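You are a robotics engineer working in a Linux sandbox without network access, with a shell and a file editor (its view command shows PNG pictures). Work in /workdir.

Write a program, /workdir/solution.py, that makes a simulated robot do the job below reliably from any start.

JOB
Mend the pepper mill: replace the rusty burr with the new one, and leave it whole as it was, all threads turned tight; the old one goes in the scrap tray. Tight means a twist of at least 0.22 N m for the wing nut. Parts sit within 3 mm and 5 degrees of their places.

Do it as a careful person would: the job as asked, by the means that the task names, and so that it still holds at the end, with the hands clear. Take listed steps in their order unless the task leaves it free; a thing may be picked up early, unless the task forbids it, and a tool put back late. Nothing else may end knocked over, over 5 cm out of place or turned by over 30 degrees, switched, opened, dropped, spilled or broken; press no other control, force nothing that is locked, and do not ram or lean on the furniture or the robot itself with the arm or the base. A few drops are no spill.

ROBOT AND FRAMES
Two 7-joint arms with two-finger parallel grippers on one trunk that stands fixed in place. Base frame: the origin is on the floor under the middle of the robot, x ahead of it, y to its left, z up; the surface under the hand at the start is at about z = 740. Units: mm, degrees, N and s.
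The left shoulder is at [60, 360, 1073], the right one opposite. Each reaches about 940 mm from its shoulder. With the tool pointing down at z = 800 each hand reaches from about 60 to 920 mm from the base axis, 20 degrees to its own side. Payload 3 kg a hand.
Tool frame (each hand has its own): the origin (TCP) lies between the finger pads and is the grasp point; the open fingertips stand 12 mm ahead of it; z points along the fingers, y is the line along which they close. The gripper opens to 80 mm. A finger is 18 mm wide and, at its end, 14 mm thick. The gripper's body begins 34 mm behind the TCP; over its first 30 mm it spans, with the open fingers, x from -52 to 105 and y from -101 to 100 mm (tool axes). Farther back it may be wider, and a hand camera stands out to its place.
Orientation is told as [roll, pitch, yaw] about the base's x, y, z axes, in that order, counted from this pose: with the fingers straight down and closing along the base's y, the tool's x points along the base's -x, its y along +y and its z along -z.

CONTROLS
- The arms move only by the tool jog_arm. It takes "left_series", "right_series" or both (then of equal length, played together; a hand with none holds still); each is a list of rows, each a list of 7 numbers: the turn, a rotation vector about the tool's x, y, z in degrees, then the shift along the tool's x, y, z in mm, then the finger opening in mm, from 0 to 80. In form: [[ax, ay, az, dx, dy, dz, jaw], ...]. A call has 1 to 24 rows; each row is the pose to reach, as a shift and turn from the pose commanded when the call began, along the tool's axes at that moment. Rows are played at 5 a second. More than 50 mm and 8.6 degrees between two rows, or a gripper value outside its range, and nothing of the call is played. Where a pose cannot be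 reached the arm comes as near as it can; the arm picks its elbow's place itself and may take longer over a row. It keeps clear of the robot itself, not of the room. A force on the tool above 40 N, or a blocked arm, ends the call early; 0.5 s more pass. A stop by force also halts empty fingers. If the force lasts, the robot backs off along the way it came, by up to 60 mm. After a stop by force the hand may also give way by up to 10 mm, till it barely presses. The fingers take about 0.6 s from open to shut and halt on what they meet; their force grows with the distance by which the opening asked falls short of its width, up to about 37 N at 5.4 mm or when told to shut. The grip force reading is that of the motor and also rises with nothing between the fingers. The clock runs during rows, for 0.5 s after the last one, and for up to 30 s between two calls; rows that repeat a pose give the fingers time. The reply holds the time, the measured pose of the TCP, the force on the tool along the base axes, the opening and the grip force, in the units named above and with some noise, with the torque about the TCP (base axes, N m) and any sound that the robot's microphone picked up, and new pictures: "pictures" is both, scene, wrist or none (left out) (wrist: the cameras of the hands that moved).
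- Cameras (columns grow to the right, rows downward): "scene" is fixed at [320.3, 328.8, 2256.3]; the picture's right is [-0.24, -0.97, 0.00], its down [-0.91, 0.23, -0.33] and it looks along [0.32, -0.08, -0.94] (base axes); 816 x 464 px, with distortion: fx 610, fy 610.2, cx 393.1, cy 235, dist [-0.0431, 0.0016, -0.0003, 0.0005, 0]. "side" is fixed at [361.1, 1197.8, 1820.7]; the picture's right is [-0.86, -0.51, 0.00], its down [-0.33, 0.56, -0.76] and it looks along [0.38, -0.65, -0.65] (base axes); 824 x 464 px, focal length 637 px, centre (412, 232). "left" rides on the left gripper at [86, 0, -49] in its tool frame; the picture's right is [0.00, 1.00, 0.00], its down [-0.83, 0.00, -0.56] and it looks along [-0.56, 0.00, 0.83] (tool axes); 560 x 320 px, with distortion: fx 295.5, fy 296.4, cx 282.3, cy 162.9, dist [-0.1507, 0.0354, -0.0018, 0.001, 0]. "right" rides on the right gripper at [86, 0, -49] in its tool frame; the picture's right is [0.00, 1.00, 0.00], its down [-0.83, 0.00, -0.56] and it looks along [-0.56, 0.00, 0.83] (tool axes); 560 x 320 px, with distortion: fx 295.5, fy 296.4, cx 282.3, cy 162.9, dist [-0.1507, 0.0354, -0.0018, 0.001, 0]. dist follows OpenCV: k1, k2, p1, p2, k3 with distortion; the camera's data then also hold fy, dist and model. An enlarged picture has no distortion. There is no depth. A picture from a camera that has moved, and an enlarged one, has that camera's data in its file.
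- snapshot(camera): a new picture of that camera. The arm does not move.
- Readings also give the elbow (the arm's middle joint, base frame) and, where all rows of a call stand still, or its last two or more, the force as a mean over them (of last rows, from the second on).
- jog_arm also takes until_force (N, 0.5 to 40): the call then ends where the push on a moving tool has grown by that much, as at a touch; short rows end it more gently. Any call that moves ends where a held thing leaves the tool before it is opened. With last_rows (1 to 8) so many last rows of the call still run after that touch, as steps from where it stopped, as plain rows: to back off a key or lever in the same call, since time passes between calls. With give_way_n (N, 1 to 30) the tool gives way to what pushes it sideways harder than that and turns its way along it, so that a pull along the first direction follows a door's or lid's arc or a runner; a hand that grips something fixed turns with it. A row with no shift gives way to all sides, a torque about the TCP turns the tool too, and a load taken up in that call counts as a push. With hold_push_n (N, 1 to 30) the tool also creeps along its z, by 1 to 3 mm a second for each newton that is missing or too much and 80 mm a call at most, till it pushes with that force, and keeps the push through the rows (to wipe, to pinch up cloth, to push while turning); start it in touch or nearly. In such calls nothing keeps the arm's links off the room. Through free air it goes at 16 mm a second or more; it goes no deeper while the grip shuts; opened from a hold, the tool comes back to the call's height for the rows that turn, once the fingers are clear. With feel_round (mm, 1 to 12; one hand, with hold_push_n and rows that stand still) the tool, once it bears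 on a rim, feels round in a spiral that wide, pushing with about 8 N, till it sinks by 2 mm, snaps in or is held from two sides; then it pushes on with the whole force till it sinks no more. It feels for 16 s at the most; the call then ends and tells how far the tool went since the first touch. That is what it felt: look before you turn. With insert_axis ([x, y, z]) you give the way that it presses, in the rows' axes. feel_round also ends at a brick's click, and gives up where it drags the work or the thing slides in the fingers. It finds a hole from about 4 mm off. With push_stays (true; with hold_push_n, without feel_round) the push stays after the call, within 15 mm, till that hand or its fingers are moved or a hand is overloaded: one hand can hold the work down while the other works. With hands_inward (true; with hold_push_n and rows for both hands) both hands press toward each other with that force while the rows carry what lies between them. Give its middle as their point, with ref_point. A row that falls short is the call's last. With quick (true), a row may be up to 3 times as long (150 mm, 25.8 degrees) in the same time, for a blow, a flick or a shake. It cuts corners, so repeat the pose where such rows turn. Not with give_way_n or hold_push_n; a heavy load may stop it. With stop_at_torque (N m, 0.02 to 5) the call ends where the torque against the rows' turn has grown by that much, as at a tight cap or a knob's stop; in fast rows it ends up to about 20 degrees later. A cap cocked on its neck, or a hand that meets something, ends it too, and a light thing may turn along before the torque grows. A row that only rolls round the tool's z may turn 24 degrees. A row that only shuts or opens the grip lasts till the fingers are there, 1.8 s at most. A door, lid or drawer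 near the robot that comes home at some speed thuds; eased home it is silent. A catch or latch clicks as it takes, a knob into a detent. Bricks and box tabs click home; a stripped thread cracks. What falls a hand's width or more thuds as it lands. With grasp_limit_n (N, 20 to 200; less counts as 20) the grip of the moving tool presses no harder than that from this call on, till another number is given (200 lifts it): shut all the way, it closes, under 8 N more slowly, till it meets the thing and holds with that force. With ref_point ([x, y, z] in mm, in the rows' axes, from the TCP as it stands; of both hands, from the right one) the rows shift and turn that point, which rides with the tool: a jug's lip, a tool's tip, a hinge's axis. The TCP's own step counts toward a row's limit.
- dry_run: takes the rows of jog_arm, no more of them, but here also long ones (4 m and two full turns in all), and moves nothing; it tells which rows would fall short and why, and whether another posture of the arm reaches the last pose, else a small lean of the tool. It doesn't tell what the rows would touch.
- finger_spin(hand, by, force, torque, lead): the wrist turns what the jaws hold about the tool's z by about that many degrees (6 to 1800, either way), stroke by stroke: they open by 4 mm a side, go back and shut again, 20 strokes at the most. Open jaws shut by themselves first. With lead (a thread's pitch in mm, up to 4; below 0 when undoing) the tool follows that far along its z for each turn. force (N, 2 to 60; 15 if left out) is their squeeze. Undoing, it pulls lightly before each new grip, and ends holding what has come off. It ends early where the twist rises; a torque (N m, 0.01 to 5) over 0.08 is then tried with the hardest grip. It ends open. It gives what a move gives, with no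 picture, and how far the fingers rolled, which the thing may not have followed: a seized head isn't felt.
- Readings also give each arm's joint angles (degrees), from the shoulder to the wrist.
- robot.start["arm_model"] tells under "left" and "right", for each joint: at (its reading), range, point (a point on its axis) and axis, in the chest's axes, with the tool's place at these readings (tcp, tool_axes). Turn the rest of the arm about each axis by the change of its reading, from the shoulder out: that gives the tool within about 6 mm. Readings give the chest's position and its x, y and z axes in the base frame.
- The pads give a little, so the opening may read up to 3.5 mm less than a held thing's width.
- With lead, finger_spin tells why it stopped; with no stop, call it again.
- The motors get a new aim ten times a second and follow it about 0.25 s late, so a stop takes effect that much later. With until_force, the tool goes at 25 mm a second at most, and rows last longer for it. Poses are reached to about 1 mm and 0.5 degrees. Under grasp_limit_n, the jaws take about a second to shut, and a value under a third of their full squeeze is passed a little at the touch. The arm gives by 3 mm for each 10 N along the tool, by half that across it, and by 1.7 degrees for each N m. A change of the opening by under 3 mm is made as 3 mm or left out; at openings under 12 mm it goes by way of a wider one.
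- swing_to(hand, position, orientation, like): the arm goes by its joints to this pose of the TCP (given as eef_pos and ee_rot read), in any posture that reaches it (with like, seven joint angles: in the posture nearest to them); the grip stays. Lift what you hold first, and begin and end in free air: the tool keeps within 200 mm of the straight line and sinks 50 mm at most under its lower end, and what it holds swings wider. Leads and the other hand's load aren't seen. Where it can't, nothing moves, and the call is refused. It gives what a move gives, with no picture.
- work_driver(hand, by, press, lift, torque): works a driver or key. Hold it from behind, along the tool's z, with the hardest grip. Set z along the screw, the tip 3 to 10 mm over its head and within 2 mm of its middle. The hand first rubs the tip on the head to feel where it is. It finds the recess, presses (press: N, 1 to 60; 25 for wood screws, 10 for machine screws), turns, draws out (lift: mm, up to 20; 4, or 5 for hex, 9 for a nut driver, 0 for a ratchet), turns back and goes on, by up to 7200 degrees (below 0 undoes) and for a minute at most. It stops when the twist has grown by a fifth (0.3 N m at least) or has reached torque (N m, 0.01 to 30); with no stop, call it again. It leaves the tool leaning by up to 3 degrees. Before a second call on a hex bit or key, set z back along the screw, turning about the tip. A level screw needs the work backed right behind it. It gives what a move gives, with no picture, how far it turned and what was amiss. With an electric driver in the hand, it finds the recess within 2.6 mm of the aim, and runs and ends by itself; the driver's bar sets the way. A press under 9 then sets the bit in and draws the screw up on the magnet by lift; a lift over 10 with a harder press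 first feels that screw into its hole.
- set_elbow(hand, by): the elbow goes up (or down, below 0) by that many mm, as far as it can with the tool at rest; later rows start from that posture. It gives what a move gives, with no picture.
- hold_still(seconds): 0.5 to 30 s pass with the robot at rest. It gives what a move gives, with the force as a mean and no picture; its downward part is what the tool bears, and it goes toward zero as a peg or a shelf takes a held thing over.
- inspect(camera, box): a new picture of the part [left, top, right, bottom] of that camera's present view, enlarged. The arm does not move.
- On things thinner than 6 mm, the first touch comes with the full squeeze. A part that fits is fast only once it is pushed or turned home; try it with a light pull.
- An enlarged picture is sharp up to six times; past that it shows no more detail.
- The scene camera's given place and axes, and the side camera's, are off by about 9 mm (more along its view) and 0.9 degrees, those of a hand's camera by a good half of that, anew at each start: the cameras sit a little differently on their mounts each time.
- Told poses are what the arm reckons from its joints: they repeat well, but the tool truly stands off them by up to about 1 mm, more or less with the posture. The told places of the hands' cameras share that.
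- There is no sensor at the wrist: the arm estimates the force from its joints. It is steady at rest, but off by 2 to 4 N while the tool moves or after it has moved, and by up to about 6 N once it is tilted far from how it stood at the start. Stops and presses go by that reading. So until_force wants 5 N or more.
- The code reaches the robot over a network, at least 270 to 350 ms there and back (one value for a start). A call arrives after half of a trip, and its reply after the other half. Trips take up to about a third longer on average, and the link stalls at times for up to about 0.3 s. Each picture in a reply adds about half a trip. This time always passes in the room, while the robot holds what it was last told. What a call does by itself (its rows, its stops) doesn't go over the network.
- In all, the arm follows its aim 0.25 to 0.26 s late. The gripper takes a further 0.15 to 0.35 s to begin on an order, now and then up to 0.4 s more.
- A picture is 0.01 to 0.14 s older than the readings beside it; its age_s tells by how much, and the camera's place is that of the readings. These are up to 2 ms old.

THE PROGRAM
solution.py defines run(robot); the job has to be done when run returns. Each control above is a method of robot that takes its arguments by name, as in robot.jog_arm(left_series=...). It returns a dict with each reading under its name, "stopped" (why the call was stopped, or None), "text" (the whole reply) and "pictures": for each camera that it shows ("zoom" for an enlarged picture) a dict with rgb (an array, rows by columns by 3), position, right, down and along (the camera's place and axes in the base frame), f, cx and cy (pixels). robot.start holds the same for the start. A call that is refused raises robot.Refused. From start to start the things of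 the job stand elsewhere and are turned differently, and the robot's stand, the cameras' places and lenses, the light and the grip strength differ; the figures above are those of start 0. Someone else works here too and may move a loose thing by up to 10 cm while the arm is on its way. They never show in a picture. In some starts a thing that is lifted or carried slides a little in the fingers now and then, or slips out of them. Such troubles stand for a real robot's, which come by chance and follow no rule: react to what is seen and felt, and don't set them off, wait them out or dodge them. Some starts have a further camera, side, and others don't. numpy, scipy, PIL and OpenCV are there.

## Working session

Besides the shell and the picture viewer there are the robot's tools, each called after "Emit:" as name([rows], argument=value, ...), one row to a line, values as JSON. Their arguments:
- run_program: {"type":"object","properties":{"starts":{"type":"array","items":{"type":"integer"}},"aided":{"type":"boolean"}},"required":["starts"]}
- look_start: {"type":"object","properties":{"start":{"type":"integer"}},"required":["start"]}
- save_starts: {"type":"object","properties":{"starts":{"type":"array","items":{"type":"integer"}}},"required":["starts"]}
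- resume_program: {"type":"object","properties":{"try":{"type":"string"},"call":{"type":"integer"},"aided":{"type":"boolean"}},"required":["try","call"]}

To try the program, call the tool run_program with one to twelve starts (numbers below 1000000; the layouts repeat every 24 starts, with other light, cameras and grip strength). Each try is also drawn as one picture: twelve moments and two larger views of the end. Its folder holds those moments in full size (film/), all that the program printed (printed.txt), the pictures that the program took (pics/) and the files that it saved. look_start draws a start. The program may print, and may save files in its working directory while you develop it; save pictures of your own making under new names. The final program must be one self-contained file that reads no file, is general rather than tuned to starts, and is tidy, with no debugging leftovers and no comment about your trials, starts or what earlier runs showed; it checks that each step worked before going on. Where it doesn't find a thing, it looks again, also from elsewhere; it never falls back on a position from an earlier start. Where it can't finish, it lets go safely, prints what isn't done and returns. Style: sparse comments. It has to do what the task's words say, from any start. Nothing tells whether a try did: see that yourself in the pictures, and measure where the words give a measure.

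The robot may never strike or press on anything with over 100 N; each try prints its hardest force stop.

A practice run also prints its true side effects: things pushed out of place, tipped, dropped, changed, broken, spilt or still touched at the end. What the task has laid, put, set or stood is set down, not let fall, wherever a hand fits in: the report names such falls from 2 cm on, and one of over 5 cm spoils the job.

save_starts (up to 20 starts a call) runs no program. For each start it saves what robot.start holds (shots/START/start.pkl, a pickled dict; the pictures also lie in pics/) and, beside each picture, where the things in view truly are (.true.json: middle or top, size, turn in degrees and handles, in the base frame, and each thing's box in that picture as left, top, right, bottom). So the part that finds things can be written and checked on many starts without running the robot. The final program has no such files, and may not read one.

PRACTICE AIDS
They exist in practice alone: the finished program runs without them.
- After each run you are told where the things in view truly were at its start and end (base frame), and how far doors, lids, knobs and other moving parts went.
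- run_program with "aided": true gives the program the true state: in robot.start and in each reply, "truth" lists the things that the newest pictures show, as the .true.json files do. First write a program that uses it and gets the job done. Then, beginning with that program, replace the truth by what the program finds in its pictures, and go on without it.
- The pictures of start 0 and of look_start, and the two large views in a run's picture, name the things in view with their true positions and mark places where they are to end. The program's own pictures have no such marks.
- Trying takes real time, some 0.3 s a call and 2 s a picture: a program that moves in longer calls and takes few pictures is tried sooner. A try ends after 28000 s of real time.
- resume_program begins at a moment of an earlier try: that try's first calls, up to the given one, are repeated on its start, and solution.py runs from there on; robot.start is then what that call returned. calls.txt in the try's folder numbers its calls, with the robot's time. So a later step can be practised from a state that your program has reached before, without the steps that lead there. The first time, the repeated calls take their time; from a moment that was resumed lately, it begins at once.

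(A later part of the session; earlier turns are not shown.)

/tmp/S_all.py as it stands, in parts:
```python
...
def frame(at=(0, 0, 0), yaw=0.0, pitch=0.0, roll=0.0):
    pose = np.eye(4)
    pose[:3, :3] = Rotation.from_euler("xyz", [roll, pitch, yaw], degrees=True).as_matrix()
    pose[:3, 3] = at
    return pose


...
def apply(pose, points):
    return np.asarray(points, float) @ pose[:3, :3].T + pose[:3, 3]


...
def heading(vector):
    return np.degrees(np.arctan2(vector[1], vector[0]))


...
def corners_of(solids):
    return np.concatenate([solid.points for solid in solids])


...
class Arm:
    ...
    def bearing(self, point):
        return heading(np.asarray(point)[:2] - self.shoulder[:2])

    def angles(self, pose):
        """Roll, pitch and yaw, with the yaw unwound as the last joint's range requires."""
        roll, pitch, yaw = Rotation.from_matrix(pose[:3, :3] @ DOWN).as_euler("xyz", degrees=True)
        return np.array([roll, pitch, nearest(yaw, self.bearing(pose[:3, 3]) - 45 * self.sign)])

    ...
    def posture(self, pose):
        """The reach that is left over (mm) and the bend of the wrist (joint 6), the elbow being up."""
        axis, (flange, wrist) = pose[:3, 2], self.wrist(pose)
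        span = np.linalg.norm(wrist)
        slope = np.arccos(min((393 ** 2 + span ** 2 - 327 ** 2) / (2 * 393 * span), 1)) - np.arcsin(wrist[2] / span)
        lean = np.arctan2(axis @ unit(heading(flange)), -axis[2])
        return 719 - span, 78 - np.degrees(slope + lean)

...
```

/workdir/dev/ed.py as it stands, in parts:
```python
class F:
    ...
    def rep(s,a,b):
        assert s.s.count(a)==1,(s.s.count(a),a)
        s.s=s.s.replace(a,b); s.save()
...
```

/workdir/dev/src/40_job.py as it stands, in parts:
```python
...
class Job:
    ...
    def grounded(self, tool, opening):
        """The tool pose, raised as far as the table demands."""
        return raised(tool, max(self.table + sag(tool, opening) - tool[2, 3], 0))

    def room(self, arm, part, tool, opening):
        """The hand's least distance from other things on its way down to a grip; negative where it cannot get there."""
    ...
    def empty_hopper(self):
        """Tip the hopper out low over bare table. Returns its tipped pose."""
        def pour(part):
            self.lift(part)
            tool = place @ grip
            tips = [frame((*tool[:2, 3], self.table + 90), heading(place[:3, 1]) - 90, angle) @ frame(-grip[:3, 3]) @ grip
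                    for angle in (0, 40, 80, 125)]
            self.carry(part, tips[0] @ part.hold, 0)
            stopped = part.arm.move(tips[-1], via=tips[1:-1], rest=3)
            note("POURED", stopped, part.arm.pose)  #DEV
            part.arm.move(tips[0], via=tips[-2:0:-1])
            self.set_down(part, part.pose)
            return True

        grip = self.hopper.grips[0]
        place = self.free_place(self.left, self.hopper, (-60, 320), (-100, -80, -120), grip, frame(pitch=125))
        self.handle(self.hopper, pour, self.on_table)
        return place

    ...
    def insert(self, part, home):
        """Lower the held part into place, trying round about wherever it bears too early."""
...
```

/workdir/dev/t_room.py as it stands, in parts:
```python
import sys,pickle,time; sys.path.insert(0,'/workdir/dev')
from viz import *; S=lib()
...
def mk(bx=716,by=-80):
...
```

```bash
cd /workdir && cat > /tmp/e.py <<'E'
import sys; sys.path.insert(0,'/workdir/dev')
from ed import *
f=F('40')
f.rep("(-60, 320), (-100, -80, -120), grip, frame(pitch=125))","(-60, 320), (-140, -130, -150), grip, frame(pitch=120))")
f.rep("for angle in (0, 40, 80, 125)]","for angle in (0, 40, 80, 120)]")
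E
cat dev/ed.py; python /tmp/e.py; grep -n "pitch=120\|80, 120" dev/src/40_job.py
cat > /tmp/t3.py <<'E'
import sys; sys.path.insert(0,'/workdir/dev')
from t_room import *
job=mk(); arm=job.left; h=job.hopper; grip=h.grips[0]
for p,xy in zip(job.parts[:5],[(700,570),(640,470),(640,390),(630,250),(780,305)]): p.pose=S.frame((*xy,740),-90)
lie=S.frame(pitch=120); corners=S.corners_of(h.solids)
for spot in [(740,440),(760,440),(740,400),(760,480),(700,320),(760,360)]:
  for turn in (-140,-130,-150):
    spot3=np.array([*spot,740.]); pose=S.frame(yaw=arm.bearing(spot3)+turn-arm.angles(lie@grip)[2])@lie
    low,high=S.apply(pose,corners).min(0),S.apply(pose,corners).max(0)
    pose=S.frame(spot3-np.append((low+high)[:2]/2,low[2]))@pose; tool=job.grounded(pose@grip,24)
    tips=[S.frame((*tool[:2,3],830),S.heading(pose[:3,1])-90,a)@S.frame(-grip[:3,3])@grip for a in (0,40,80,120)]
    print(spot,turn,np.round(job.room(arm,h,tool,24),1),tool[2,3].round(),[(arm.angles(t).round().tolist(),float(np.round(job.room(arm,h,t,24))),np.round(arm.posture(t)).tolist()) for t in tips[::3]])
E
python /tmp/t3.py
```

```text
class F:
    def __init__(s,name):
        import glob
        s.p=glob.glob('/workdir/dev/src/%s*.py'%name)[0] if name[0].isdigit() else '/workdir/dev/'+name
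        s.s=open(s.p).read()
    def rep(s,a,b):
        assert s.s.count(a)==1,(s.s.count(a),a)
        s.s=s.s.replace(a,b); s.save()
    def between(s,a,b,new):
        i=s.s.index(a); j=s.s.index(b,i+1) if b else len(s.s); s.s=s.s[:i]+new+s.s[j:]; s.save()
    def save(s): open(s.p,'w').write(s.s)
574:                    for angle in (0, 40, 80, 120)]
583:        place = self.free_place(self.left, self.hopper, (-60, 320), (-140, -130, -150), grip, frame(pitch=120))
(740, 440) -140 0.2 784.0 [([27.0, -42.0, -105.0], 30.0, [187.0, 25.0]), ([-31.0, 71.0, -133.0], 30.0, [165.0, 34.0])]
(740, 440) -130 2.7 784.0 [([27.0, -42.0, -95.0], 30.0, [211.0, 10.0]), ([-31.0, 71.0, -123.0], 24.0, [128.0, 68.0])]
(740, 440) -150 -2.4 784.0 [([27.0, -42.0, -115.0], 30.0, [159.0, 41.0]), ([-31.0, 71.0, -143.0], 30.0, [197.0, -6.0])]
(760, 440) -140 -1.1 784.0 [([27.0, -42.0, -105.0], 25.0, [168.0, 27.0]), ([-31.0, 71.0, -133.0], 24.0, [146.0, 34.0])]
(760, 440) -130 -10.3 784.0 [([27.0, -42.0, -95.0], 23.0, [191.0, 12.0]), ([-31.0, 71.0, -123.0], 24.0, [110.0, 69.0])]
(760, 440) -150 -3.8 784.0 [([27.0, -42.0, -115.0], 30.0, [140.0, 43.0]), ([-31.0, 71.0, -143.0], 30.0, [178.0, -5.0])]
(740, 400) -140 0.3 784.0 [([27.0, -42.0, -108.0], 17.0, [189.0, 25.0]), ([-31.0, 71.0, -137.0], 24.0, [167.0, 34.0])]
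(740, 400) -130 3.9 784.0 [([27.0, -42.0, -98.0], 23.0, [213.0, 9.0]), ([-31.0, 71.0, -127.0], 18.0, [131.0, 68.0])]
(740, 400) -150 -2.2 784.0 [([27.0, -42.0, -118.0], 17.0, [161.0, 41.0]), ([-31.0, 71.0, -147.0], 24.0, [199.0, -6.0])]
(760, 480) -140 -3.4 784.0 [([27.0, -42.0, -102.0], 30.0, [163.0, 28.0]), ([-31.0, 71.0, -130.0], 25.0, [142.0, 34.0])]
(760, 480) -130 -18.4 784.0 [([27.0, -42.0, -92.0], 30.0, [187.0, 12.0]), ([-31.0, 71.0, -120.0], 20.0, [106.0, 69.0])]
(760, 480) -150 -4.1 784.0 [([27.0, -42.0, -112.0], 30.0, [135.0, 44.0]), ([-31.0, 71.0, -140.0], 30.0, [174.0, -5.0])]
(700, 320) -140 -6.0 784.0 [([27.0, -42.0, -115.0], 29.0, [226.0, 22.0]), ([-31.0, 71.0, -144.0], 16.0, [201.0, 33.0])]
(700, 320) -130 -5.3 784.0 [([27.0, -42.0, -105.0], 29.0, [250.0, 6.0]), ([-31.0, 71.0, -134.0], 6.0, [164.0, 66.0])]
(700, 320) -150 -5.2 784.0 [([27.0, -42.0, -125.0], 30.0, [198.0, 38.0]), ([-31.0, 71.0, -154.0], 23.0, [234.0, -7.0])]
(760, 360) -140 -8.4 784.0 [([27.0, -42.0, -111.0], 30.0, [170.0, 27.0]), ([-31.0, 71.0, -140.0], 14.0, [149.0, 34.0])]
(760, 360) -130 -7.0 784.0 [([27.0, -42.0, -101.0], 30.0, [194.0, 11.0]), ([-31.0, 71.0, -130.0], 3.0, [112.0, 69.0])]
(760, 360) -150 -5.7 784.0 [([27.0, -42.0, -121.0], 30.0, [142.0, 43.0]), ([-31.0, 71.0, -150.0], 14.0, [181.0, -5.0])]
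```

```bash
cd /workdir && cat > /tmp/e.py <<'E'
import sys; sys.path.insert(0,'/workdir/dev')
from ed import *
f=F('40')
f.rep("(-60, 320), (-140, -130, -150), grip, frame(pitch=120))","(-60, 320), (-120, -110, -130), grip, frame(pitch=100))")
f.rep("for angle in (0, 40, 80, 120)]","for angle in (0, 50, 100, 125)]")
E
python /tmp/e.py
sed -i 's/frame(pitch=120)/frame(pitch=100)/; s/(-140,-130,-150)/(-120,-110,-130)/; s/(0,40,80,120)/(0,50,100,125)/' /tmp/t3.py; python /tmp/t3.py
```

```text
(740, 440) -120 17.4 787.0 [([27.0, -42.0, -108.0], 26.0, [181.0, 29.0]), ([-45.0, 74.0, -149.0], 24.0, [168.0, 26.0])]
(740, 440) -110 21.5 787.0 [([27.0, -42.0, -98.0], 27.0, [205.0, 14.0]), ([-45.0, 74.0, -139.0], 18.0, [132.0, 71.0])]
(740, 440) -130 11.8 787.0 [([27.0, -42.0, -118.0], 29.0, [152.0, 45.0]), ([-45.0, 74.0, -159.0], 23.0, [199.0, -23.0])]
(760, 440) -120 26.3 787.0 [([27.0, -42.0, -108.0], 23.0, [162.0, 31.0]), ([-45.0, 74.0, -149.0], 23.0, [150.0, 25.0])]
(760, 440) -110 30.0 787.0 [([27.0, -42.0, -98.0], 20.0, [186.0, 15.0]), ([-45.0, 74.0, -139.0], 9.0, [114.0, 72.0])]
(760, 440) -130 17.0 787.0 [([27.0, -42.0, -118.0], 30.0, [133.0, 47.0]), ([-45.0, 74.0, -159.0], 21.0, [181.0, -23.0])]
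(740, 400) -120 21.5 787.0 [([27.0, -42.0, -111.0], 17.0, [183.0, 29.0]), ([-45.0, 74.0, -152.0], 17.0, [170.0, 26.0])]
(740, 400) -110 21.5 787.0 [([27.0, -42.0, -101.0], 22.0, [208.0, 13.0]), ([-45.0, 74.0, -142.0], 21.0, [133.0, 72.0])]
(740, 400) -130 21.5 787.0 [([27.0, -42.0, -121.0], 17.0, [154.0, 45.0]), ([-45.0, 74.0, -162.0], 21.0, [202.0, -24.0])]
(760, 480) -120 17.6 787.0 [([27.0, -42.0, -105.0], 30.0, [157.0, 32.0]), ([-45.0, 74.0, -146.0], 19.0, [146.0, 25.0])]
(760, 480) -110 25.8 787.0 [([27.0, -42.0, -95.0], 30.0, [182.0, 16.0]), ([-45.0, 74.0, -136.0], 5.0, [110.0, 72.0])]
(760, 480) -130 8.3 787.0 [([27.0, -42.0, -115.0], 30.0, [128.0, 48.0]), ([-45.0, 74.0, -156.0], 21.0, [177.0, -22.0])]
(700, 320) -120 8.4 787.0 [([27.0, -42.0, -118.0], 29.0, [218.0, 26.0]), ([-45.0, 74.0, -159.0], 16.0, [203.0, 27.0])]
(700, 320) -110 7.0 787.0 [([27.0, -42.0, -108.0], 29.0, [244.0, 10.0]), ([-45.0, 74.0, -149.0], 7.0, [166.0, 70.0])]
(700, 320) -130 7.9 787.0 [([27.0, -42.0, -128.0], 30.0, [189.0, 42.0]), ([-45.0, 74.0, -169.0], 22.0, [236.0, -25.0])]
(760, 360) -120 15.3 787.0 [([27.0, -42.0, -114.0], 30.0, [163.0, 31.0]), ([-45.0, 74.0, -156.0], 5.0, [152.0, 25.0])]
(760, 360) -110 9.8 787.0 [([27.0, -42.0, -104.0], 30.0, [188.0, 15.0]), ([-45.0, 74.0, -146.0], 2.0, [115.0, 73.0])]
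(760, 360) -130 15.5 787.0 [([27.0, -42.0, -124.0], 30.0, [134.0, 47.0]), ([-45.0, 74.0, -166.0], 5.0, [184.0, -23.0])]
```

```bash
cd /workdir && sed -i 's/(-120, -110, -130), grip/(-120, -115, -125), grip/' dev/src/40_job.py && python dev/build.py +script.py && cat dev/brief.py
```

```text
1745 lines
"""brief.py RUN [starts...] : notable log lines, compact"""
import sys,glob,re
for d in sorted(glob.glob('/workdir/runs/%s*'%sys.argv[1])):
    if len(sys.argv)>2 and d.split('start')[-1] not in sys.argv[2:]: continue
    print('##',d.split('/')[-1]); last=None; rep=0
    for l in open(d+'/log.txt'):
        m=re.match(r' *(\d+) +[\d.]+ (INJECT|SLIPPED|examine|rearrange|missed|BLOCKED|LEFT|OUT OF|GAVE|POURED|UNWIND|STOP.*force on|STOP.*block)(.*)',l)
        if not m: continue
        t=m[2]+m[3]
        if m[2]=='examine':
            g=re.match(r'examine ([a-z ]+) T?\[(\S+) (\S+) (\S+) .*?\] (\S+) (\S+) \[.*\] (\S+) (\S+)',t)
            t='ex %s (%.0f,%.0f,%.0f) c%s s%s t%.0f z%.0f'%(g[1],*map(float,g.groups()[1:4]),g[5],g[6],float(g[7]),float(g[8]))
            if float(g[5])<0.25 and float(g[6])<0.5: rep+=1; continue
        t=re.sub(r'(\d)\.\d+(?=[ \]])',r'\1',t) if m[2]!='examine' else t
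        if rep: print('     (%d empty looks)'%rep); rep=0
        print(m[1],t[:135])
    if rep: print('     (%d empty looks)'%rep)
```

Emit:
run_program(starts=[0,2,3,4,8,11,17,10], aided=true)

```text
start 0: the program ran to its end; ended at 1293 s after 511 calls; force stops 0; side effects: none; picture: runs/041_start0/film.png
truly, at the start (base frame, mm): burr middle [716.0, -80.0, 813.0], turned -107.0 degrees; green hopper middle [800.0, 120.0, 840.0], turned -90.0 degrees; red bridge middle [800.0, 120.0, 883.0], turned -90.0 degrees; crank middle [833.0, 101.0, 927.0], turned -30.0 degrees; wing nut middle [800.0, 180.0, 892.0], turned -90.0 degrees; wing nut middle [800.0, 60.0, 892.0], turned -90.0 degrees; rusty burr middle [800.0, 120.0, 861.0], turned -90.0 degrees; scrap tray top [820.0, -195.0, 744.0], turned -90.0 degrees; spindle block middle [716.0, -80.0, 750.0], turned -107.0 degrees; scrap tray middle [820.0, -195.0, 754.0], turned -90.0 degrees
truly, at the end (base frame, mm): burr middle [801.0, 120.0, 861.0], turned -92.0 degrees; green hopper middle [800.0, 119.0, 840.0], turned -147.0 degrees; red bridge middle [801.0, 119.0, 883.0], turned -90.0 degrees; crank middle [833.0, 100.0, 927.0], turned -32.0 degrees; wing nut middle [800.0, 180.0, 893.0], turned 119.0 degrees; wing nut middle [800.0, 60.0, 892.0], turned -170.0 degrees; rusty burr middle [820.0, -199.0, 757.0], turned 92.0 degrees; scrap tray top [820.0, -195.0, 744.0], turned -90.0 degrees
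The mill is mended.

start 2: the program ran to its end; ended at 1527 s after 621 calls; force stops 0; side effects: none; picture: runs/041_start2/film.png
truly, at the start (base frame, mm): burr middle [637.0, -27.0, 813.0], turned -95.0 degrees; green hopper middle [800.0, 120.0, 840.0], turned -90.0 degrees; red bridge middle [800.0, 120.0, 883.0], turned -90.0 degrees; crank middle [833.0, 101.0, 927.0], turned -30.0 degrees; wing nut middle [800.0, 180.0, 892.0], turned -90.0 degrees; wing nut middle [800.0, 60.0, 892.0], turned -90.0 degrees; rusty burr middle [800.0, 120.0, 861.0], turned -90.0 degrees; scrap tray top [820.0, -195.0, 744.0], turned -90.0 degrees; spindle block middle [637.0, -27.0, 750.0], turned -95.0 degrees
truly, at the end (base frame, mm): burr middle [801.0, 120.0, 861.0], turned -89.0 degrees; green hopper middle [800.0, 120.0, 840.0], turned -98.0 degrees; red bridge middle [801.0, 119.0, 883.0], turned -90.0 degrees; crank middle [834.0, 101.0, 927.0], turned -29.0 degrees; wing nut middle [800.0, 180.0, 893.0], turned 85.0 degrees; wing nut middle [800.0, 60.0, 892.0], turned 61.0 degrees; rusty burr middle [821.0, -196.0, 757.0], turned 91.0 degrees; scrap tray top [820.0, -195.0, 744.0], turned -90.0 degrees
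The mill is mended.

start 3: the program ran to its end; ended at 2495 s after 1051 calls; force stops 0; side effects: none; picture: runs/041_start3/film.png
truly, at the start (base frame, mm): burr middle [681.0, -22.0, 813.0], turned -75.0 degrees; green hopper middle [800.0, 120.0, 840.0], turned -90.0 degrees; red bridge middle [800.0, 120.0, 883.0], turned -90.0 degrees; crank middle [833.0, 101.0, 927.0], turned -30.0 degrees; wing nut middle [800.0, 180.0, 892.0], turned -90.0 degrees; wing nut middle [800.0, 60.0, 892.0], turned -90.0 degrees; rusty burr middle [800.0, 120.0, 861.0], turned -90.0 degrees; scrap tray top [820.0, -195.0, 744.0], turned -90.0 degrees
truly, at the end (base frame, mm): burr middle [800.0, 119.0, 861.0], turned -146.0 degrees; green hopper middle [801.0, 119.0, 840.0], turned 9.0 degrees; red bridge middle [801.0, 119.0, 883.0], turned -90.0 degrees; crank middle [835.0, 103.0, 927.0], turned -26.0 degrees; wing nut middle [800.0, 180.0, 893.0], turned -179.0 degrees; wing nut middle [800.0, 60.0, 892.0], turned -23.0 degrees; rusty burr middle [820.0, -195.0, 757.0], turned 89.0 degrees; scrap tray top [820.0, -195.0, 744.0], turned -90.0 degrees
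The mill is mended.

start 4: the program ran to its end; ended at 1244 s after 511 calls; force stops 0; side effects: none; picture: runs/041_start4/film.png
truly, at the start (base frame, mm): burr middle [662.0, -29.0, 813.0], turned -118.0 degrees; green hopper middle [800.0, 120.0, 840.0], turned -90.0 degrees; red bridge middle [800.0, 120.0, 883.0], turned -90.0 degrees; crank middle [833.0, 101.0, 927.0], turned -30.0 degrees; wing nut middle [800.0, 180.0, 892.0], turned -90.0 degrees; wing nut middle [800.0, 60.0, 892.0], turned -90.0 degrees; rusty burr middle [800.0, 120.0, 861.0], turned -90.0 degrees; scrap tray top [820.0, -195.0, 744.0], turned -90.0 degrees; spindle block middle [662.0, -29.0, 750.0], turned -118.0 degrees; scrap tray middle [820.0, -195.0, 754.0], turned -90.0 degrees
truly, at the end (base frame, mm): burr middle [800.0, 120.0, 861.0], turned -146.0 degrees; green hopper middle [800.0, 120.0, 840.0], turned -126.0 degrees; red bridge middle [801.0, 119.0, 883.0], turned -90.0 degrees; crank middle [835.0, 103.0, 927.0], turned -26.0 degrees; wing nut middle [800.0, 180.0, 893.0], turned 63.0 degrees; wing nut middle [800.0, 60.0, 892.0], turned -120.0 degrees; rusty burr middle [819.0, -194.0, 757.0], turned 91.0 degrees; scrap tray top [820.0, -195.0, 744.0], turned -90.0 degrees
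The mill is mended.

start 8: the program ran to its end; ended at 1444 s after 573 calls; force stops 1, the hardest at 40 N; side effects: none; picture: runs/041_start8/film.png
truly, at the start (base frame, mm): burr middle [700.0, -9.0, 813.0], turned -122.0 degrees; green hopper middle [800.0, 120.0, 840.0], turned -90.0 degrees; red bridge middle [800.0, 120.0, 883.0], turned -90.0 degrees; crank middle [833.0, 101.0, 927.0], turned -30.0 degrees; wing nut middle [800.0, 180.0, 892.0], turned -90.0 degrees; wing nut middle [800.0, 60.0, 892.0], turned -90.0 degrees; rusty burr middle [800.0, 120.0, 861.0], turned -90.0 degrees; scrap tray top [820.0, -195.0, 744.0], turned -90.0 degrees; spindle block middle [700.0, -9.0, 750.0], turned -122.0 degrees; scrap tray middle [820.0, -195.0, 754.0], turned -90.0 degrees
truly, at the end (base frame, mm): burr middle [800.0, 120.0, 861.0], turned -147.0 degrees; green hopper middle [800.0, 120.0, 840.0], turned 78.0 degrees; red bridge middle [801.0, 120.0, 883.0], turned -90.0 degrees; crank middle [835.0, 102.0, 927.0], turned -27.0 degrees; wing nut middle [800.0, 180.0, 893.0], turned 86.0 degrees; wing nut middle [800.0, 60.0, 892.0], turned -104.0 degrees; rusty burr middle [820.0, -194.0, 757.0], turned 91.0 degrees; scrap tray top [820.0, -195.0, 744.0], turned -90.0 degrees
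The mill is mended.

start 11: the program ran to its end; ended at 1265 s after 518 calls; force stops 0; side effects: none; picture: runs/041_start11/film.png
truly, at the start (base frame, mm): burr middle [788.0, -58.0, 813.0], turned -112.0 degrees; green hopper middle [800.0, 120.0, 840.0], turned -90.0 degrees; red bridge middle [800.0, 120.0, 883.0], turned -90.0 degrees; crank middle [833.0, 101.0, 927.0], turned -30.0 degrees; wing nut middle [800.0, 180.0, 892.0], turned -90.0 degrees; wing nut middle [800.0, 60.0, 892.0], turned -90.0 degrees; rusty burr middle [800.0, 120.0, 861.0], turned -90.0 degrees; scrap tray top [820.0, -195.0, 744.0], turned -90.0 degrees; scrap tray middle [820.0, -195.0, 754.0], turned -90.0 degrees
truly, at the end (base frame, mm): burr middle [800.0, 120.0, 861.0], turned -150.0 degrees; green hopper middle [800.0, 120.0, 840.0], turned -130.0 degrees; red bridge middle [801.0, 119.0, 883.0], turned -90.0 degrees; crank middle [834.0, 101.0, 927.0], turned -30.0 degrees; wing nut middle [800.0, 180.0, 893.0], turned 86.0 degrees; wing nut middle [800.0, 60.0, 892.0], turned -137.0 degrees; rusty burr middle [820.0, -196.0, 757.0], turned 92.0 degrees; scrap tray top [820.0, -195.0, 744.0], turned -90.0 degrees
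The mill is mended.

start 17: the program ran to its end; ended at 1406 s after 593 calls; force stops 0; side effects: none; picture: runs/041_start17/film.png
truly, at the start (base frame, mm): burr middle [666.0, 15.0, 813.0], turned -66.0 degrees; green hopper middle [800.0, 120.0, 840.0], turned -90.0 degrees; red bridge middle [800.0, 120.0, 883.0], turned -90.0 degrees; crank middle [833.0, 101.0, 927.0], turned -30.0 degrees; wing nut middle [800.0, 180.0, 892.0], turned -90.0 degrees; wing nut middle [800.0, 60.0, 892.0], turned -90.0 degrees; rusty burr middle [800.0, 120.0, 861.0], turned -90.0 degrees; scrap tray top [820.0, -195.0, 744.0], turned -90.0 degrees; spindle block middle [666.0, 15.0, 750.0], turned -66.0 degrees
truly, at the end (base frame, mm): burr middle [801.0, 119.0, 861.0], turned -88.0 degrees; green hopper middle [800.0, 120.0, 840.0], turned -91.0 degrees; red bridge middle [801.0, 119.0, 883.0], turned -90.0 degrees; crank middle [834.0, 101.0, 927.0], turned -28.0 degrees; wing nut middle [800.0, 180.0, 893.0], turned -54.0 degrees; wing nut middle [800.0, 60.0, 892.0], turned -171.0 degrees; rusty burr middle [818.0, -200.0, 757.0], turned 91.0 degrees; scrap tray top [820.0, -195.0, 744.0], turned -90.0 degrees
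The mill is mended.

start 10: the program ran to its end; ended at 1343 s after 557 calls; force stops 0; side effects: none; picture: runs/041_start10/film.png
truly, at the start (base frame, mm): burr middle [643.0, -37.0, 813.0], turned -74.0 degrees; green hopper middle [800.0, 120.0, 840.0], turned -90.0 degrees; red bridge middle [800.0, 120.0, 883.0], turned -90.0 degrees; crank middle [833.0, 101.0, 927.0], turned -30.0 degrees; wing nut middle [800.0, 180.0, 892.0], turned -90.0 degrees; wing nut middle [800.0, 60.0, 892.0], turned -90.0 degrees; rusty burr middle [800.0, 120.0, 861.0], turned -90.0 degrees; scrap tray top [820.0, -195.0, 744.0], turned -90.0 degrees
truly, at the end (base frame, mm): burr middle [800.0, 120.0, 861.0], turned -86.0 degrees; green hopper middle [800.0, 120.0, 840.0], turned 29.0 degrees; red bridge middle [801.0, 119.0, 883.0], turned -90.0 degrees; crank middle [835.0, 102.0, 927.0], turned -27.0 degrees; wing nut middle [800.0, 180.0, 893.0], turned 95.0 degrees; wing nut middle [800.0, 60.0, 892.0], turned -152.0 degrees; rusty burr middle [818.0, -197.0, 757.0], turned 92.0 degrees; scrap tray top [820.0, -195.0, 744.0], turned -90.0 degrees
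The mill is mended.
```

```bash
cd /workdir && python dev/brief.py 041
```

```text
## 041_start0
131 INJECT wing nut [767 118 924 | 0 -0 77]
133 SLIPPED wing nut [767 118 924 | 0 -0 77]
142 ex wing nut (784,134,852) c0.60 s0.00 t113 z828
142 LEFT FOR LATER wing nut 
188 ex wing nut (783,312,763) c0.48 s0.00 t108 z740
202 POURED None T[695 415 830 | -46 73 -150]
224 ex wing nut (717,405,740) c0.75 s0.99 t0 z740
## 041_start10
167 SLIPPED hopper [760 449 995 | 41 63 -63]
176 ex hopper (560,224,804) c0.89 s0.99 t180 z740
222 rearrange hopper T[560 224 803 | 0 0 -119] left T[564 222 791 | -0 -52 161] 56 T[0 -0 -0 | -0 60 -0]
249 UNWIND T[680 359 1083 | -0 0 -0] [-121  -82   68   94   79  110  -39]
258 ex hopper (786,338,766) c0.93 s0.99 t71 z739
258 rearrange hopper [785 337 766 | -24 68 -106] left T[751 280 793 | -1 23 -103] 7 T[-1 -44 56 | 27 -41 -18]
286 ex hopper (760,426,741) c0.89 s1.00 t0 z741
345 ex wing nut (595,409,739) c0.75 s0.97 t0 z739
## 041_start11
236 INJECT hopper T[769 498 860 | 29 -54 -128]
238 SLIPPED hopper T[749 466 867 | 29 -54 -128]
248 ex hopper (764,486,766) c0.91 s0.99 t70 z739
248 rearrange hopper [763 486 766 | -3 70 -104] left T[710 443 787 | 6 25 -117] 7 T[-1 -44 56 | 27 -41 -18]
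276 ex hopper (779,306,740) c0.89 s1.00 t0 z740
## 041_start17
133 INJECT wing nut [721 118 899 | -0 -0 78]
135 SLIPPED wing nut [722 118 899 | -0 -0 78]
144 ex wing nut (690,187,750) c0.71 s0.90 t95 z741
279 rearrange wing nut T[690 187 750 | -84 -15 -144] left T[681 198 757 | -0 -32 -50] 35 T[-0 -0 0 | 0 52 0]
289 missed wing nut 0 T[680 198 757 | -0 -32 -50] T[681 199 757 | -0 -32 -50]
300 ex wing nut (714,174,750) c0.69 s0.86 t98 z741
300 rearrange wing nut T[713 174 751 | 82 14 26] left T[706 185 757 | 0 -32 -10] 30 T[-0 -0 -0 | -0 52 0]
328 ex wing nut (629,386,741) c0.71 s0.89 t0 z741
## 041_start2
275 INJECT wing nut [768 118 925 | -0 0 11]
277 SLIPPED wing nut [768 118 925 | -0 0 11]
286 ex wing nut (786,102,840) c0.64 s0.00 t88 z825
286 OUT OF REACH the wing nut lies where no hand can take it
     (1 empty looks)
340 ex wing nut (779,106,816) c0.81 s0.65 t41 z810
342 rearrange wing nut [778 106 815 | -35 -21 -36] left T[776 114 832 | 0 -36 10] 31 T[-0 0 0 | -0 -36 0]
370 ex wing nut (635,379,740) c0.76 s0.97 t0 z740
## 041_start3
207 INJECT new burr [790 140 899 | 0 -0 -19]
209 SLIPPED new burr [790 140 899 | 0 -0 -19]
     (8 empty looks)
274 ex new burr (788,141,814) c0.36 s0.56 t1 z814
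448 INJECT wing nut [768 124 924 | 0 0 21]
450 SLIPPED wing nut [768 125 924 | 0 0 21]
459 ex wing nut (787,107,843) c0.69 s0.00 t71 z832
459 OUT OF REACH the wing nut lies where no hand can take it
553 ex wing nut (774,312,752) c0.72 s0.00 t63 z742
568 POURED None T[696 417 830 | -45 73 -149]
589 ex wing nut (777,315,750) c0.65 s0.00 t61 z740
589 rearrange hopper [782 306 741 | 0 0 -75] left T[739 296 797 | 27 -41 -94] 7 T[-1 -44 56 | 27 -41 -18]
594 rearrange hopper [785 311 741 | 0 0 -75] left T[742 301 797 | 27 -41 -94] 7 T[-1 -44 56 | 27 -41 -18]
625 ex hopper (762,471,741) c0.88 s1.00 t0 z741
625 rearrange wing nut [777 315 751 | -8 -60 130] left T[782 307 757 | 4 12 -56] 16 T[0 0 0 | 0 -20 0]
637 ex wing nut (775,313,749) c0.77 s0.85 t96 z740
637 rearrange wing nut T[774 313 750 | -83 14 85] left T[788 312 755 | -0 -16 170] 35 T[0 -0 0 | 0 52 0]
666 ex wing nut (622,484,741) c0.70 s0.92 t1 z741
## 041_start4
168 INJECT hopper T[769 500 859 | 25 -50 -139]
170 SLIPPED hopper T[742 473 864 | 25 -50 -139]
180 ex hopper (765,489,766) c0.94 s0.98 t70 z740
228 rearrange hopper [764 488 766 | -11 69 -147] left T[697 483 790 | 3 24 -154] 7 T[-1 -44 56 | 27 -41 -18]
258 ex hopper (780,305,741) c0.89 s1.00 t0 z741
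## 041_start8
170 INJECT hopper T[769 501 899 | 24 -51 -138]
171 STOP stopped in row 1 (left hand): the force on the tool passed its limit at 40 N (the readings are from after the stop); the commanded
172 SLIPPED hopper T[770 501 899 | 24 -51 -138]
182 ex hopper (724,496,767) c0.91 s0.99 t70 z741
230 rearrange hopper [724 495 767 | -17 69 78] left T[760 551 792 | 0 24 76] 7 T[-1 -44 56 | 27 -41 -18]
236 UNWIND T[679 359 1082 | -0 -0 0] [-119  -76   72   96   75.   104  -39]
263 ex hopper (779,304,742) c0.89 s1.00 t0 z742
321 SLIPPED wing nut [639 389 770 | 0 0 13]
331 ex wing nut (658,402,749) c0.79 s0.93 t96 z740
331 rearrange wing nut T[657 402 750 | -83 -15 -133] left T[646 411 756 | 0 -32 -50] 35 T[0 -0 0 | -0 52 -0]
360 ex wing nut (638,366,741) c0.77 s0.94 t1 z741
372 ex wing nut (567,355,741) c0.76 s0.97 t1 z741
```

```bash
cd /workdir && for d in runs/041_start* runs/040_start*; do echo "## $d"; grep -E "first crank|seated crank|insert crank|hold crank|mount crank|clasp crank" $d/log.txt | tail -9 | cut -c1-210; done 2>&1 | head -150
```

```text
## runs/041_start0
  17   38.4 first crank [799.4 119.6 913.2 | 0.2 2.9 -30.1] 0.93
  40  102.5 clasp crank 23.70 T[798.2 119.6 925.0 | 0.1 -0.5 150.0] T[798.2 120.0 925.0 | 0.0 0.0 150.0]
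  43  109.7 hold crank T[0.9 0.6 11.7 | -0.7 2.3 179.3] 0.99 [1.0 -0.6 -11.7 | 0.7 2.1 0.7] [-0.5 -0.9 -13.3 | -0.0 -0.3 -0.1]
 491 1251.0 clasp crank 23.70 T[667.2 552.0 753.4 | -0.2 0.0 -152.4] T[666.7 551.6 754.0 | 0.0 0.0 -152.3]
 492 1252.7 mount crank [799.6 119.5 911.5 | 0.0 0.0 -30.1] 13.49
 494 1258.4 hold crank T[0.5 0.5 12.5 | 0.5 -0.1 179.9] 0.89 [0.6 -0.5 -12.5 | -0.5 -0.4 0.1] [-0.0 -0.3 -14.4 | -0.0 -0.2 -0.1]
 499 1267.9 insert crank 1.94 [0. 0. 0.] 0
 509 1287.0 seated crank [800.0 119.4 913.7 | -0.0 2.8 -31.7] 0.93 [0.3 0.1 2.1 | -0.0 2.8 -1.6]
## runs/041_start10
 521 1277.3 clasp crank 23.80 T[665.5 552.6 753.8 | -0.1 0.0 -150.6] T[665.7 552.4 753.5 | 0.0 0.0 -150.8]
 522 1279.0 mount crank [799.8 120.2 911.0 | 0.0 0.0 -29.8] 13.53
 524 1284.7 hold crank T[0.0 -0.3 13.4 | 0.3 0.2 -179.0] 0.90 [0.1 0.3 -13.4 | -0.6 -0.0 -1.0] [0.1 0.6 -13.2 | -0.2 -0.2 0.0]
 528 1291.6 hold crank T[-0.2 -0.2 13.5 | 0.3 0.1 -179.1] 0.90 [-0.1 0.3 -13.5 | 0.0 -0.2 -0.9] [0.7 0.3 -13.4 | 0.0 -0.1 -1.0]
 528 1291.6 insert crank 16.33 [0. 0. 0.] 0
 533 1299.2 insert crank 16.33 [0. 0. 0.] 10
 539 1307.9 insert crank 16.13 [0. 0. 0.] 20
 545 1318.0 insert crank 1.23 [0. 0. 0.] 30
 555 1337.6 seated crank [799.8 120.0 912.2 | -0.4 2.6 -26.3] 0.91 [0.1 -0.2 1.1 | -0.4 2.6 3.5]
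## runs/041_start11
 479 1193.6 clasp crank 23.80 T[664.7 552.8 754.2 | 0.2 0.0 -150.9] T[664.6 553.0 753.6 | 0.0 0.0 -151.2]
 480 1195.3 mount crank [799.3 120.1 911.1 | 0.0 0.0 -29.9] 11.12
 482 1201.3 hold crank T[-0.1 0.1 14.2 | -0.1 0.3 -179.4] 0.82 [-0.1 -0.1 -14.2 | 0.1 0.2 -0.6] [0.1 -0.2 -13.8 | -0.1 -0.1 0.0]
 487 1209.6 hold crank T[-0.1 -0.0 14.3 | -0.2 0.3 -179.4] 0.80 [-0.0 -0.1 -14.3 | -0.2 -0.0 -0.6] [-0.0 -0.2 -14.2 | -0.3 -0.0 -0.7]
 487 1209.6 insert crank 15.55 [0. 0. 0.] 0
 493 1218.7 insert crank 15.65 [0. 0. 0.] 10
 500 1229.4 insert crank 15.45 [0. 0. 0.] 20
 506 1239.5 insert crank 0.95 [0. 0. 0.] 30
 516 1259.4 seated crank [799.3 120.2 911.7 | -0.0 2.7 -29.4] 0.90 [-0.0 0.0 0.6 | -0.0 2.7 0.5]
## runs/041_start17
 554 1333.9 clasp crank 23.80 T[667.3 551.6 755.8 | -0.3 0.1 -151.6] T[667.1 551.2 755.4 | 0.0 0.0 -151.7]
 555 1335.6 mount crank [799.3 120.4 912.9 | 0.0 0.0 -29.8] 12.46
 557 1341.4 hold crank T[-1.3 -0.2 14.7 | -0.8 0.5 -179.9] 0.86 [-1.2 0.1 -14.8 | 0.5 0.4 -0.1] [0.3 -0.5 -13.0 | -0.3 -0.1 -0.1]
 563 1351.0 hold crank T[-1.0 -0.5 15.0 | -0.6 0.4 -179.8] 0.78 [-0.8 0.3 -15.0 | -0.2 -0.4 -0.2] [-0.6 0.0 -15.2 | -0.0 -0.2 -0.0]
 563 1351.0 insert crank 15.34 [0. 0. 0.] 0
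 569 1360.2 insert crank 15.15 [0. 0. 0.] 10
 575 1369.3 insert crank 14.65 [0. 0. 0.] 20
 581 1379.9 insert crank -0.05 [0. 0. 0.] 30
 591 1400.1 seated crank [799.5 119.1 913.1 | 0.1 2.7 -28.0] 0.88 [0.9 -1.0 0.1 | 0.1 2.7 1.7]
## runs/041_start2
  17   38.5 first crank [799.2 119.2 912.8 | 0.2 3.1 -30.0] 0.91
  40   99.1 clasp crank 23.80 T[798.7 119.9 924.9 | 0.0 0.0 150.3] T[798.3 119.5 924.9 | 0.0 0.0 150.1]
  43  106.2 hold crank T[0.7 0.1 11.7 | -0.6 3.4 -179.8] 0.99 [0.7 -0.1 -11.7 | 0.7 3.5 -0.2] [0.0 -0.3 -13.7 | 0.1 0.1 0.0]
 598 1481.2 clasp crank 23.80 T[666.6 552.3 753.1 | -0.2 0.1 -151.6] T[666.3 552.0 753.9 | 0.0 0.0 -151.8]
 599 1482.9 mount crank [799.3 119.2 911.4 | 0.0 0.0 -30.0] 10.92
 601 1488.6 hold crank T[-0.3 0.2 12.8 | 1.5 0.2 -179.2] 0.88 [-0.3 -0.3 -12.8 | -1.9 0.3 -0.8] [-0.1 0.7 -13.7 | -0.3 0.2 0.0]
 609 1503.0 insert crank 1.12 [0. 0. 0.] 0
 619 1521.0 seated crank [799.7 119.7 912.3 | -0.3 2.9 -29.0] 0.90 [0.1 0.6 0.9 | -0.3 2.9 1.1]
## runs/041_start3
1003 2414.7 hold crank T[-1.1 -0.6 14.1 | -1.4 -0.3 179.8] 0.75 [-1.1 0.7 -14.1 | 1.7 -0.4 0.2] [0.2 0.0 -13.1 | 0.3 -0.1 -0.1]
1009 2424.1 hold crank T[-1.1 -0.6 13.9 | -1.1 -0.3 -179.9] 0.74 [-1.1 0.3 -13.9 | -0.3 -0.1 -0.1] [-1.2 0.3 -14.1 | 0.0 0.0 0.2]
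1009 2424.1 insert crank 14.27 [0. 0. 0.] 0
1015 2432.9 insert crank 15.17 [0. 0. 0.] 10
1021 2441.7 insert crank 15.27 [0. 0. 0.] 20
1027 2450.1 insert crank 15.47 [0. 0. 0.] 30
1033 2458.7 insert crank 15.07 [0. 0. 0.] 40
1039 2468.7 insert crank 0.47 [0. 0. 0.] 50
1049 2488.9 seated crank [800.3 120.6 913.0 | -0.2 2.6 -25.9] 0.84 [-0.2 -0.4 0.9 | -0.2 2.6 4.0]
## runs/041_start4
 470 1169.5 mount crank [800.1 120.3 911.6 | 0.0 0.0 -29.9] 16.52
 472 1175.2 hold crank T[-0.1 -0.5 13.2 | 0.0 0.3 -179.8] 0.85 [-0.1 0.6 -13.2 | 0.2 0.3 -0.2] [-0.1 0.9 -13.1 | 0.1 0.0 0.0]
 478 1185.0 hold crank T[-0.6 -0.5 13.3 | -1.0 0.0 179.8] 0.87 [-0.5 0.5 -13.3 | 1.0 -0.3 0.2] [0.0 0.4 -13.2 | -0.0 -0.0 -0.2]
 478 1185.0 insert crank 15.79 [0. 0. 0.] 0
 484 1194.2 insert crank 16.19 [0. 0. 0.] 10
 489 1201.7 insert crank 15.89 [0. 0. 0.] 20
 493 1207.8 insert crank 15.89 [0. 0. 0.] 30
 499 1218.1 insert crank 1.19 [0. 0. 0.] 40
 509 1238.2 seated crank [800.2 120.4 912.9 | -0.2 2.7 -26.3] 0.92 [0.0 0.2 1.3 | -0.2 2.7 3.6]
## runs/041_start8
 533 1368.2 clasp crank 23.80 T[656.7 563.6 754.8 | 0.0 0.5 -161.8] T[657.0 563.6 754.9 | 0.0 0.0 -161.5]
 534 1370.1 mount crank [799.6 119.8 912.4 | 0.0 0.0 -30.1] 11.29
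 536 1376.5 hold crank T[-0.1 -0.0 13.5 | -0.3 0.6 179.8] 0.75 [-0.1 -0.0 -13.5 | 0.2 0.7 0.2] [-0.0 -0.2 -13.8 | 0.0 0.2 0.0]
 542 1386.3 hold crank T[0.3 -0.3 13.5 | -0.6 0.5 179.7] 0.70 [0.4 0.2 -13.5 | 0.2 -0.0 0.3] [0.0 -0.1 -13.5 | -0.1 -0.0 0.2]
 542 1386.3 insert crank 16.01 [0. 0. 0.] 0
 548 1395.6 insert crank 16.11 [0. 0. 0.] 10
 555 1406.5 insert crank 16.61 [0. 0. 0.] 20
 561 1416.9 insert crank 1.01 [0. 0. 0.] 30
 571 1437.8 seated crank [799.6 119.6 913.6 | -0.5 2.6 -27.2] 0.90 [0.1 -0.2 1.3 | -0.5 2.6 2.9]
## runs/040_start0
  17   38.5 first crank [799.4 119.6 913.3 | 0.2 2.9 -30.0] 0.92
  40  101.3 clasp crank 23.70 T[797.7 120.6 924.9 | -0.1 0.1 149.6] T[798.2 120.3 925.1 | 0.0 0.0 149.9]
  43  108.5 hold crank T[2.1 0.4 11.4 | 0.4 3.2 179.7] 0.99 [2.1 -0.4 -11.4 | -0.3 3.0 0.3] [-0.0 -0.0 -13.1 | 0.2 -0.2 0.0]
## runs/040_start10
  43  108.2 hold crank T[2.3 -0.7 11.8 | -1.6 3.2 -179.4] 0.97 [2.4 0.7 -11.7 | 1.6 3.0 -0.6] [-0.2 -0.2 -13.0 | -0.0 -0.3 0.0]
 486 1186.1 clasp crank 23.80 T[666.2 551.6 753.1 | 0.2 0.3 -152.6] T[666.3 552.1 753.8 | 0.0 0.0 -152.3]
 487 1187.8 mount crank [799.7 120.1 911.3 | 0.0 0.0 -29.7] 14.82
 489 1193.4 hold crank T[0.0 0.0 12.4 | -1.1 0.5 179.3] 0.86 [-0.0 -0.0 -12.4 | 1.1 0.6 0.7] [0.2 -0.7 -13.9 | 0.0 0.1 0.0]
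 495 1202.5 hold crank T[0.1 -0.3 12.4 | -1.0 0.6 179.4] 0.87 [0.3 0.0 -12.4 | -0.1 -0.2 0.6] [0.2 -0.2 -12.4 | -0.0 -0.3 0.8]
 495 1202.5 insert crank 16.71 [0. 0. 0.] 0
 500 1210.2 insert crank 16.51 [0. 0. 0.] 10
 508 1223.6 insert crank 1.71 [0. 0. 0.] 20
 518 1243.0 seated crank [799.8 119.8 912.8 | -0.1 2.7 -28.7] 0.91 [0.3 -0.2 1.5 | -0.1 2.7 1.0]
## runs/040_start11
 433 1105.7 clasp crank 23.80 T[665.5 552.8 754.2 | -0.1 0.1 -151.3] T[665.4 552.6 754.1 | 0.0 0.0 -151.4]
 434 1107.4 mount crank [799.3 120.0 911.6 | 0.0 0.0 -29.9] 16.52
 436 1113.2 hold crank T[-0.5 0.3 13.5 | 0.2 0.5 -179.4] 0.85 [-0.4 -0.3 -13.5 | -0.2 0.4 -0.6] [-0.1 -0.2 -14.2 | -0.1 -0.1 -0.1]
 440 1120.5 hold crank T[-0.3 0.1 13.6 | 0.2 0.5 -179.6] 0.78 [-0.1 -0.1 -13.6 | -0.2 -0.1 -0.4] [-0.3 -0.3 -13.5 | -0.2 -0.1 -0.6]
 440 1120.5 insert crank 15.41 [0. 0. 0.] 0
 446 1129.9 insert crank 15.71 [0. 0. 0.] 10
 452 1138.9 insert crank 15.31 [0. 0. 0.] 20
 458 1149.0 insert crank 0.71 [0. 0. 0.] 30
 468 1168.8 seated crank [799.2 120.4 912.3 | -0.0 2.7 -28.2] 0.89 [-0.3 0.3 0.7 | -0.0 2.7 1.8]
## runs/040_start2
  17   39.6 first crank [799.2 119.4 913.0 | 0.2 3.0 -30.2] 0.92
  40  102.7 clasp crank 23.80 T[797.7 119.3 925.4 | -0.3 -0.2 150.3] T[798.0 119.8 925.1 | 0.0 0.0 150.3]
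  43  109.8 hold crank T[1.3 0.1 11.8 | -0.3 3.1 179.6] 1.00 [1.3 -0.1 -11.8 | 0.3 3.2 0.4] [-0.1 -0.4 -13.6 | 0.0 0.1 0.0]
 436 1083.0 clasp crank 23.80 T[665.9 550.7 753.2 | -0.1 0.0 -152.0] T[666.0 551.3 754.1 | 0.0 0.0 -151.9]
 437 1084.6 mount crank [799.3 119.3 911.6 | 0.0 0.0 -30.2] 16.52
 439 1091.0 hold crank T[0.9 0.2 12.4 | 0.9 0.2 -179.9] 0.91 [0.9 -0.2 -12.4 | -0.7 0.1 -0.1] [-0.9 0.4 -13.9 | 0.2 -0.2 0.5]
 444 1100.5 insert crank 1.17 [0. 0. 0.] 0
 454 1119.4 seated crank [799.4 119.2 913.0 | 0.1 2.7 -28.8] 0.91 [0.2 0.0 1.4 | 0.1 2.7 1.4]
## runs/040_start3
  40   99.7 clasp crank 23.80 T[799.5 121.9 925.9 | 0.1 -0.3 151.2] T[799.6 121.7 925.8 | 0.0 0.0 151.3]
  43  106.8 hold crank T[1.4 -0.5 12.2 | -1.3 3.0 -179.0] 0.95 [1.4 0.5 -12.2 | 1.2 2.9 -1.0] [-0.1 -0.2 -13.2 | -0.1 -0.1 -0.1]
 487 1180.4 clasp crank 23.80 T[668.4 552.9 754.7 | 0.0 0.1 -152.3] T[668.3 552.9 754.8 | 0.0 0.0 -152.3]
 488 1182.0 mount crank [800.6 120.9 912.3 | 0.0 0.0 -29.7] 12.41
 490 1187.8 hold crank T[-0.4 -0.6 13.8 | -0.3 0.1 -179.7] 0.74 [-0.4 0.6 -13.8 | 0.5 -0.1 -0.3] [-0.2 0.4 -13.8 | 0.2 -0.1 -0.1]
 495 1195.8 hold crank T[-0.2 -0.4 14.1 | 0.1 0.0 -179.5] 0.75 [-0.2 0.4 -14.1 | -0.3 -0.3 -0.5] [-0.3 0.5 -13.8 | 0.1 -0.2 -0.3]
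 495 1195.8 insert crank 15.02 [0. 0. 0.] 0
 499 1203.4 insert crank 0.42 [0. 0. 0.] 10
 509 1221.8 seated crank [800.3 120.5 913.0 | -0.1 2.6 -27.6] 0.87 [-0.0 -0.5 0.6 | -0.1 2.6 2.1]
## runs/040_start4
 466 1182.7 mount crank [800.1 120.3 911.4 | 0.0 0.0 -29.8] 11.43
 468 1188.5 hold crank T[0.6 -0.0 13.4 | -1.3 -0.1 179.8] 0.89 [0.6 0.0 -13.4 | 1.3 -0.1 0.2] [0.3 -0.4 -13.6 | 0.0 0.0 -0.1]
 474 1198.0 hold crank T[1.0 0.0 13.2 | -1.0 -0.1 179.9] 0.89 [1.1 -0.4 -13.2 | -0.5 -0.2 0.1] [1.0 -0.2 -13.4 | -0.2 -0.1 0.7]
 474 1198.0 insert crank 15.87 [0. 0. 0.] 0
 480 1207.0 insert crank 15.87 [0. 0. 0.] 10
 486 1216.0 insert crank 15.87 [0. 0. 0.] 20
 492 1225.0 insert crank 15.87 [0. 0. 0.] 30
 498 1235.2 insert crank 1.17 [0. 0. 0.] 40
 508 1255.6 seated crank [800.2 120.1 912.7 | -0.3 2.8 -27.2] 0.93 [0.2 -0.1 1.4 | -0.3 2.8 2.7]
## runs/040_start5
 472 1178.2 mount crank [799.6 119.1 910.7 | 0.0 0.0 -30.0] 13.43
 474 1184.7 hold crank T[0.5 0.7 12.9 | -0.8 -0.5 179.9] 0.84 [0.6 -0.7 -12.9 | 0.8 -0.6 0.1] [0.4 -0.8 -13.5 | -0.0 -0.1 0.0]
 480 1194.8 hold crank T[0.7 0.6 13.2 | -0.7 -0.5 180.0] 0.79 [0.6 -0.8 -13.2 | -0.0 0.1 0.0] [0.7 -0.7 -13.3 | 0.1 0.2 0.1]
 480 1194.8 insert crank 16.42 [0. 0. 0.] 0
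 486 1203.7 insert crank 16.02 [0. 0. 0.] 10
 492 1212.4 insert crank 16.32 [0. 0. 0.] 20
 498 1221.8 insert crank 15.92 [0. 0. 0.] 30
 504 1232.1 insert crank 1.42 [0. 0. 0.] 40
 514 1253.2 seated crank [799.8 119.1 912.4 | -0.7 2.6 -27.8] 0.90 [0.2 0.1 1.8 | -0.7 2.6 2.3]
## runs/040_start8
 533 1298.1 clasp crank 23.80 T[665.7 551.4 754.1 | -0.2 0.0 -152.6] T[666.0 551.4 754.3 | 0.0 0.0 -152.4]
 534 1299.9 mount crank [799.6 119.7 911.8 | 0.0 0.0 -29.9] 11.76
 536 1306.1 hold crank T[0.3 -0.4 14.1 | -0.7 -0.2 179.6] 0.80 [0.4 0.4 -14.1 | 0.8 -0.4 0.4] [0.3 -0.2 -13.4 | -0.0 -0.2 0.0]
 542 1315.9 hold crank T[0.1 -0.5 13.9 | -0.3 -0.0 -179.9] 0.71 [0.1 0.3 -13.9 | -0.4 0.1 -0.1] [0.7 0.4 -14.7 | -0.0 0.0 0.4]
 542 1315.9 insert crank 15.32 [0. 0. 0.] 0
 548 1325.3 insert crank 15.22 [0. 0. 0.] 10
 554 1334.4 insert crank 15.02 [0. 0. 0.] 20
 561 1346.3 insert crank 0.32 [0. 0. 0.] 30
```

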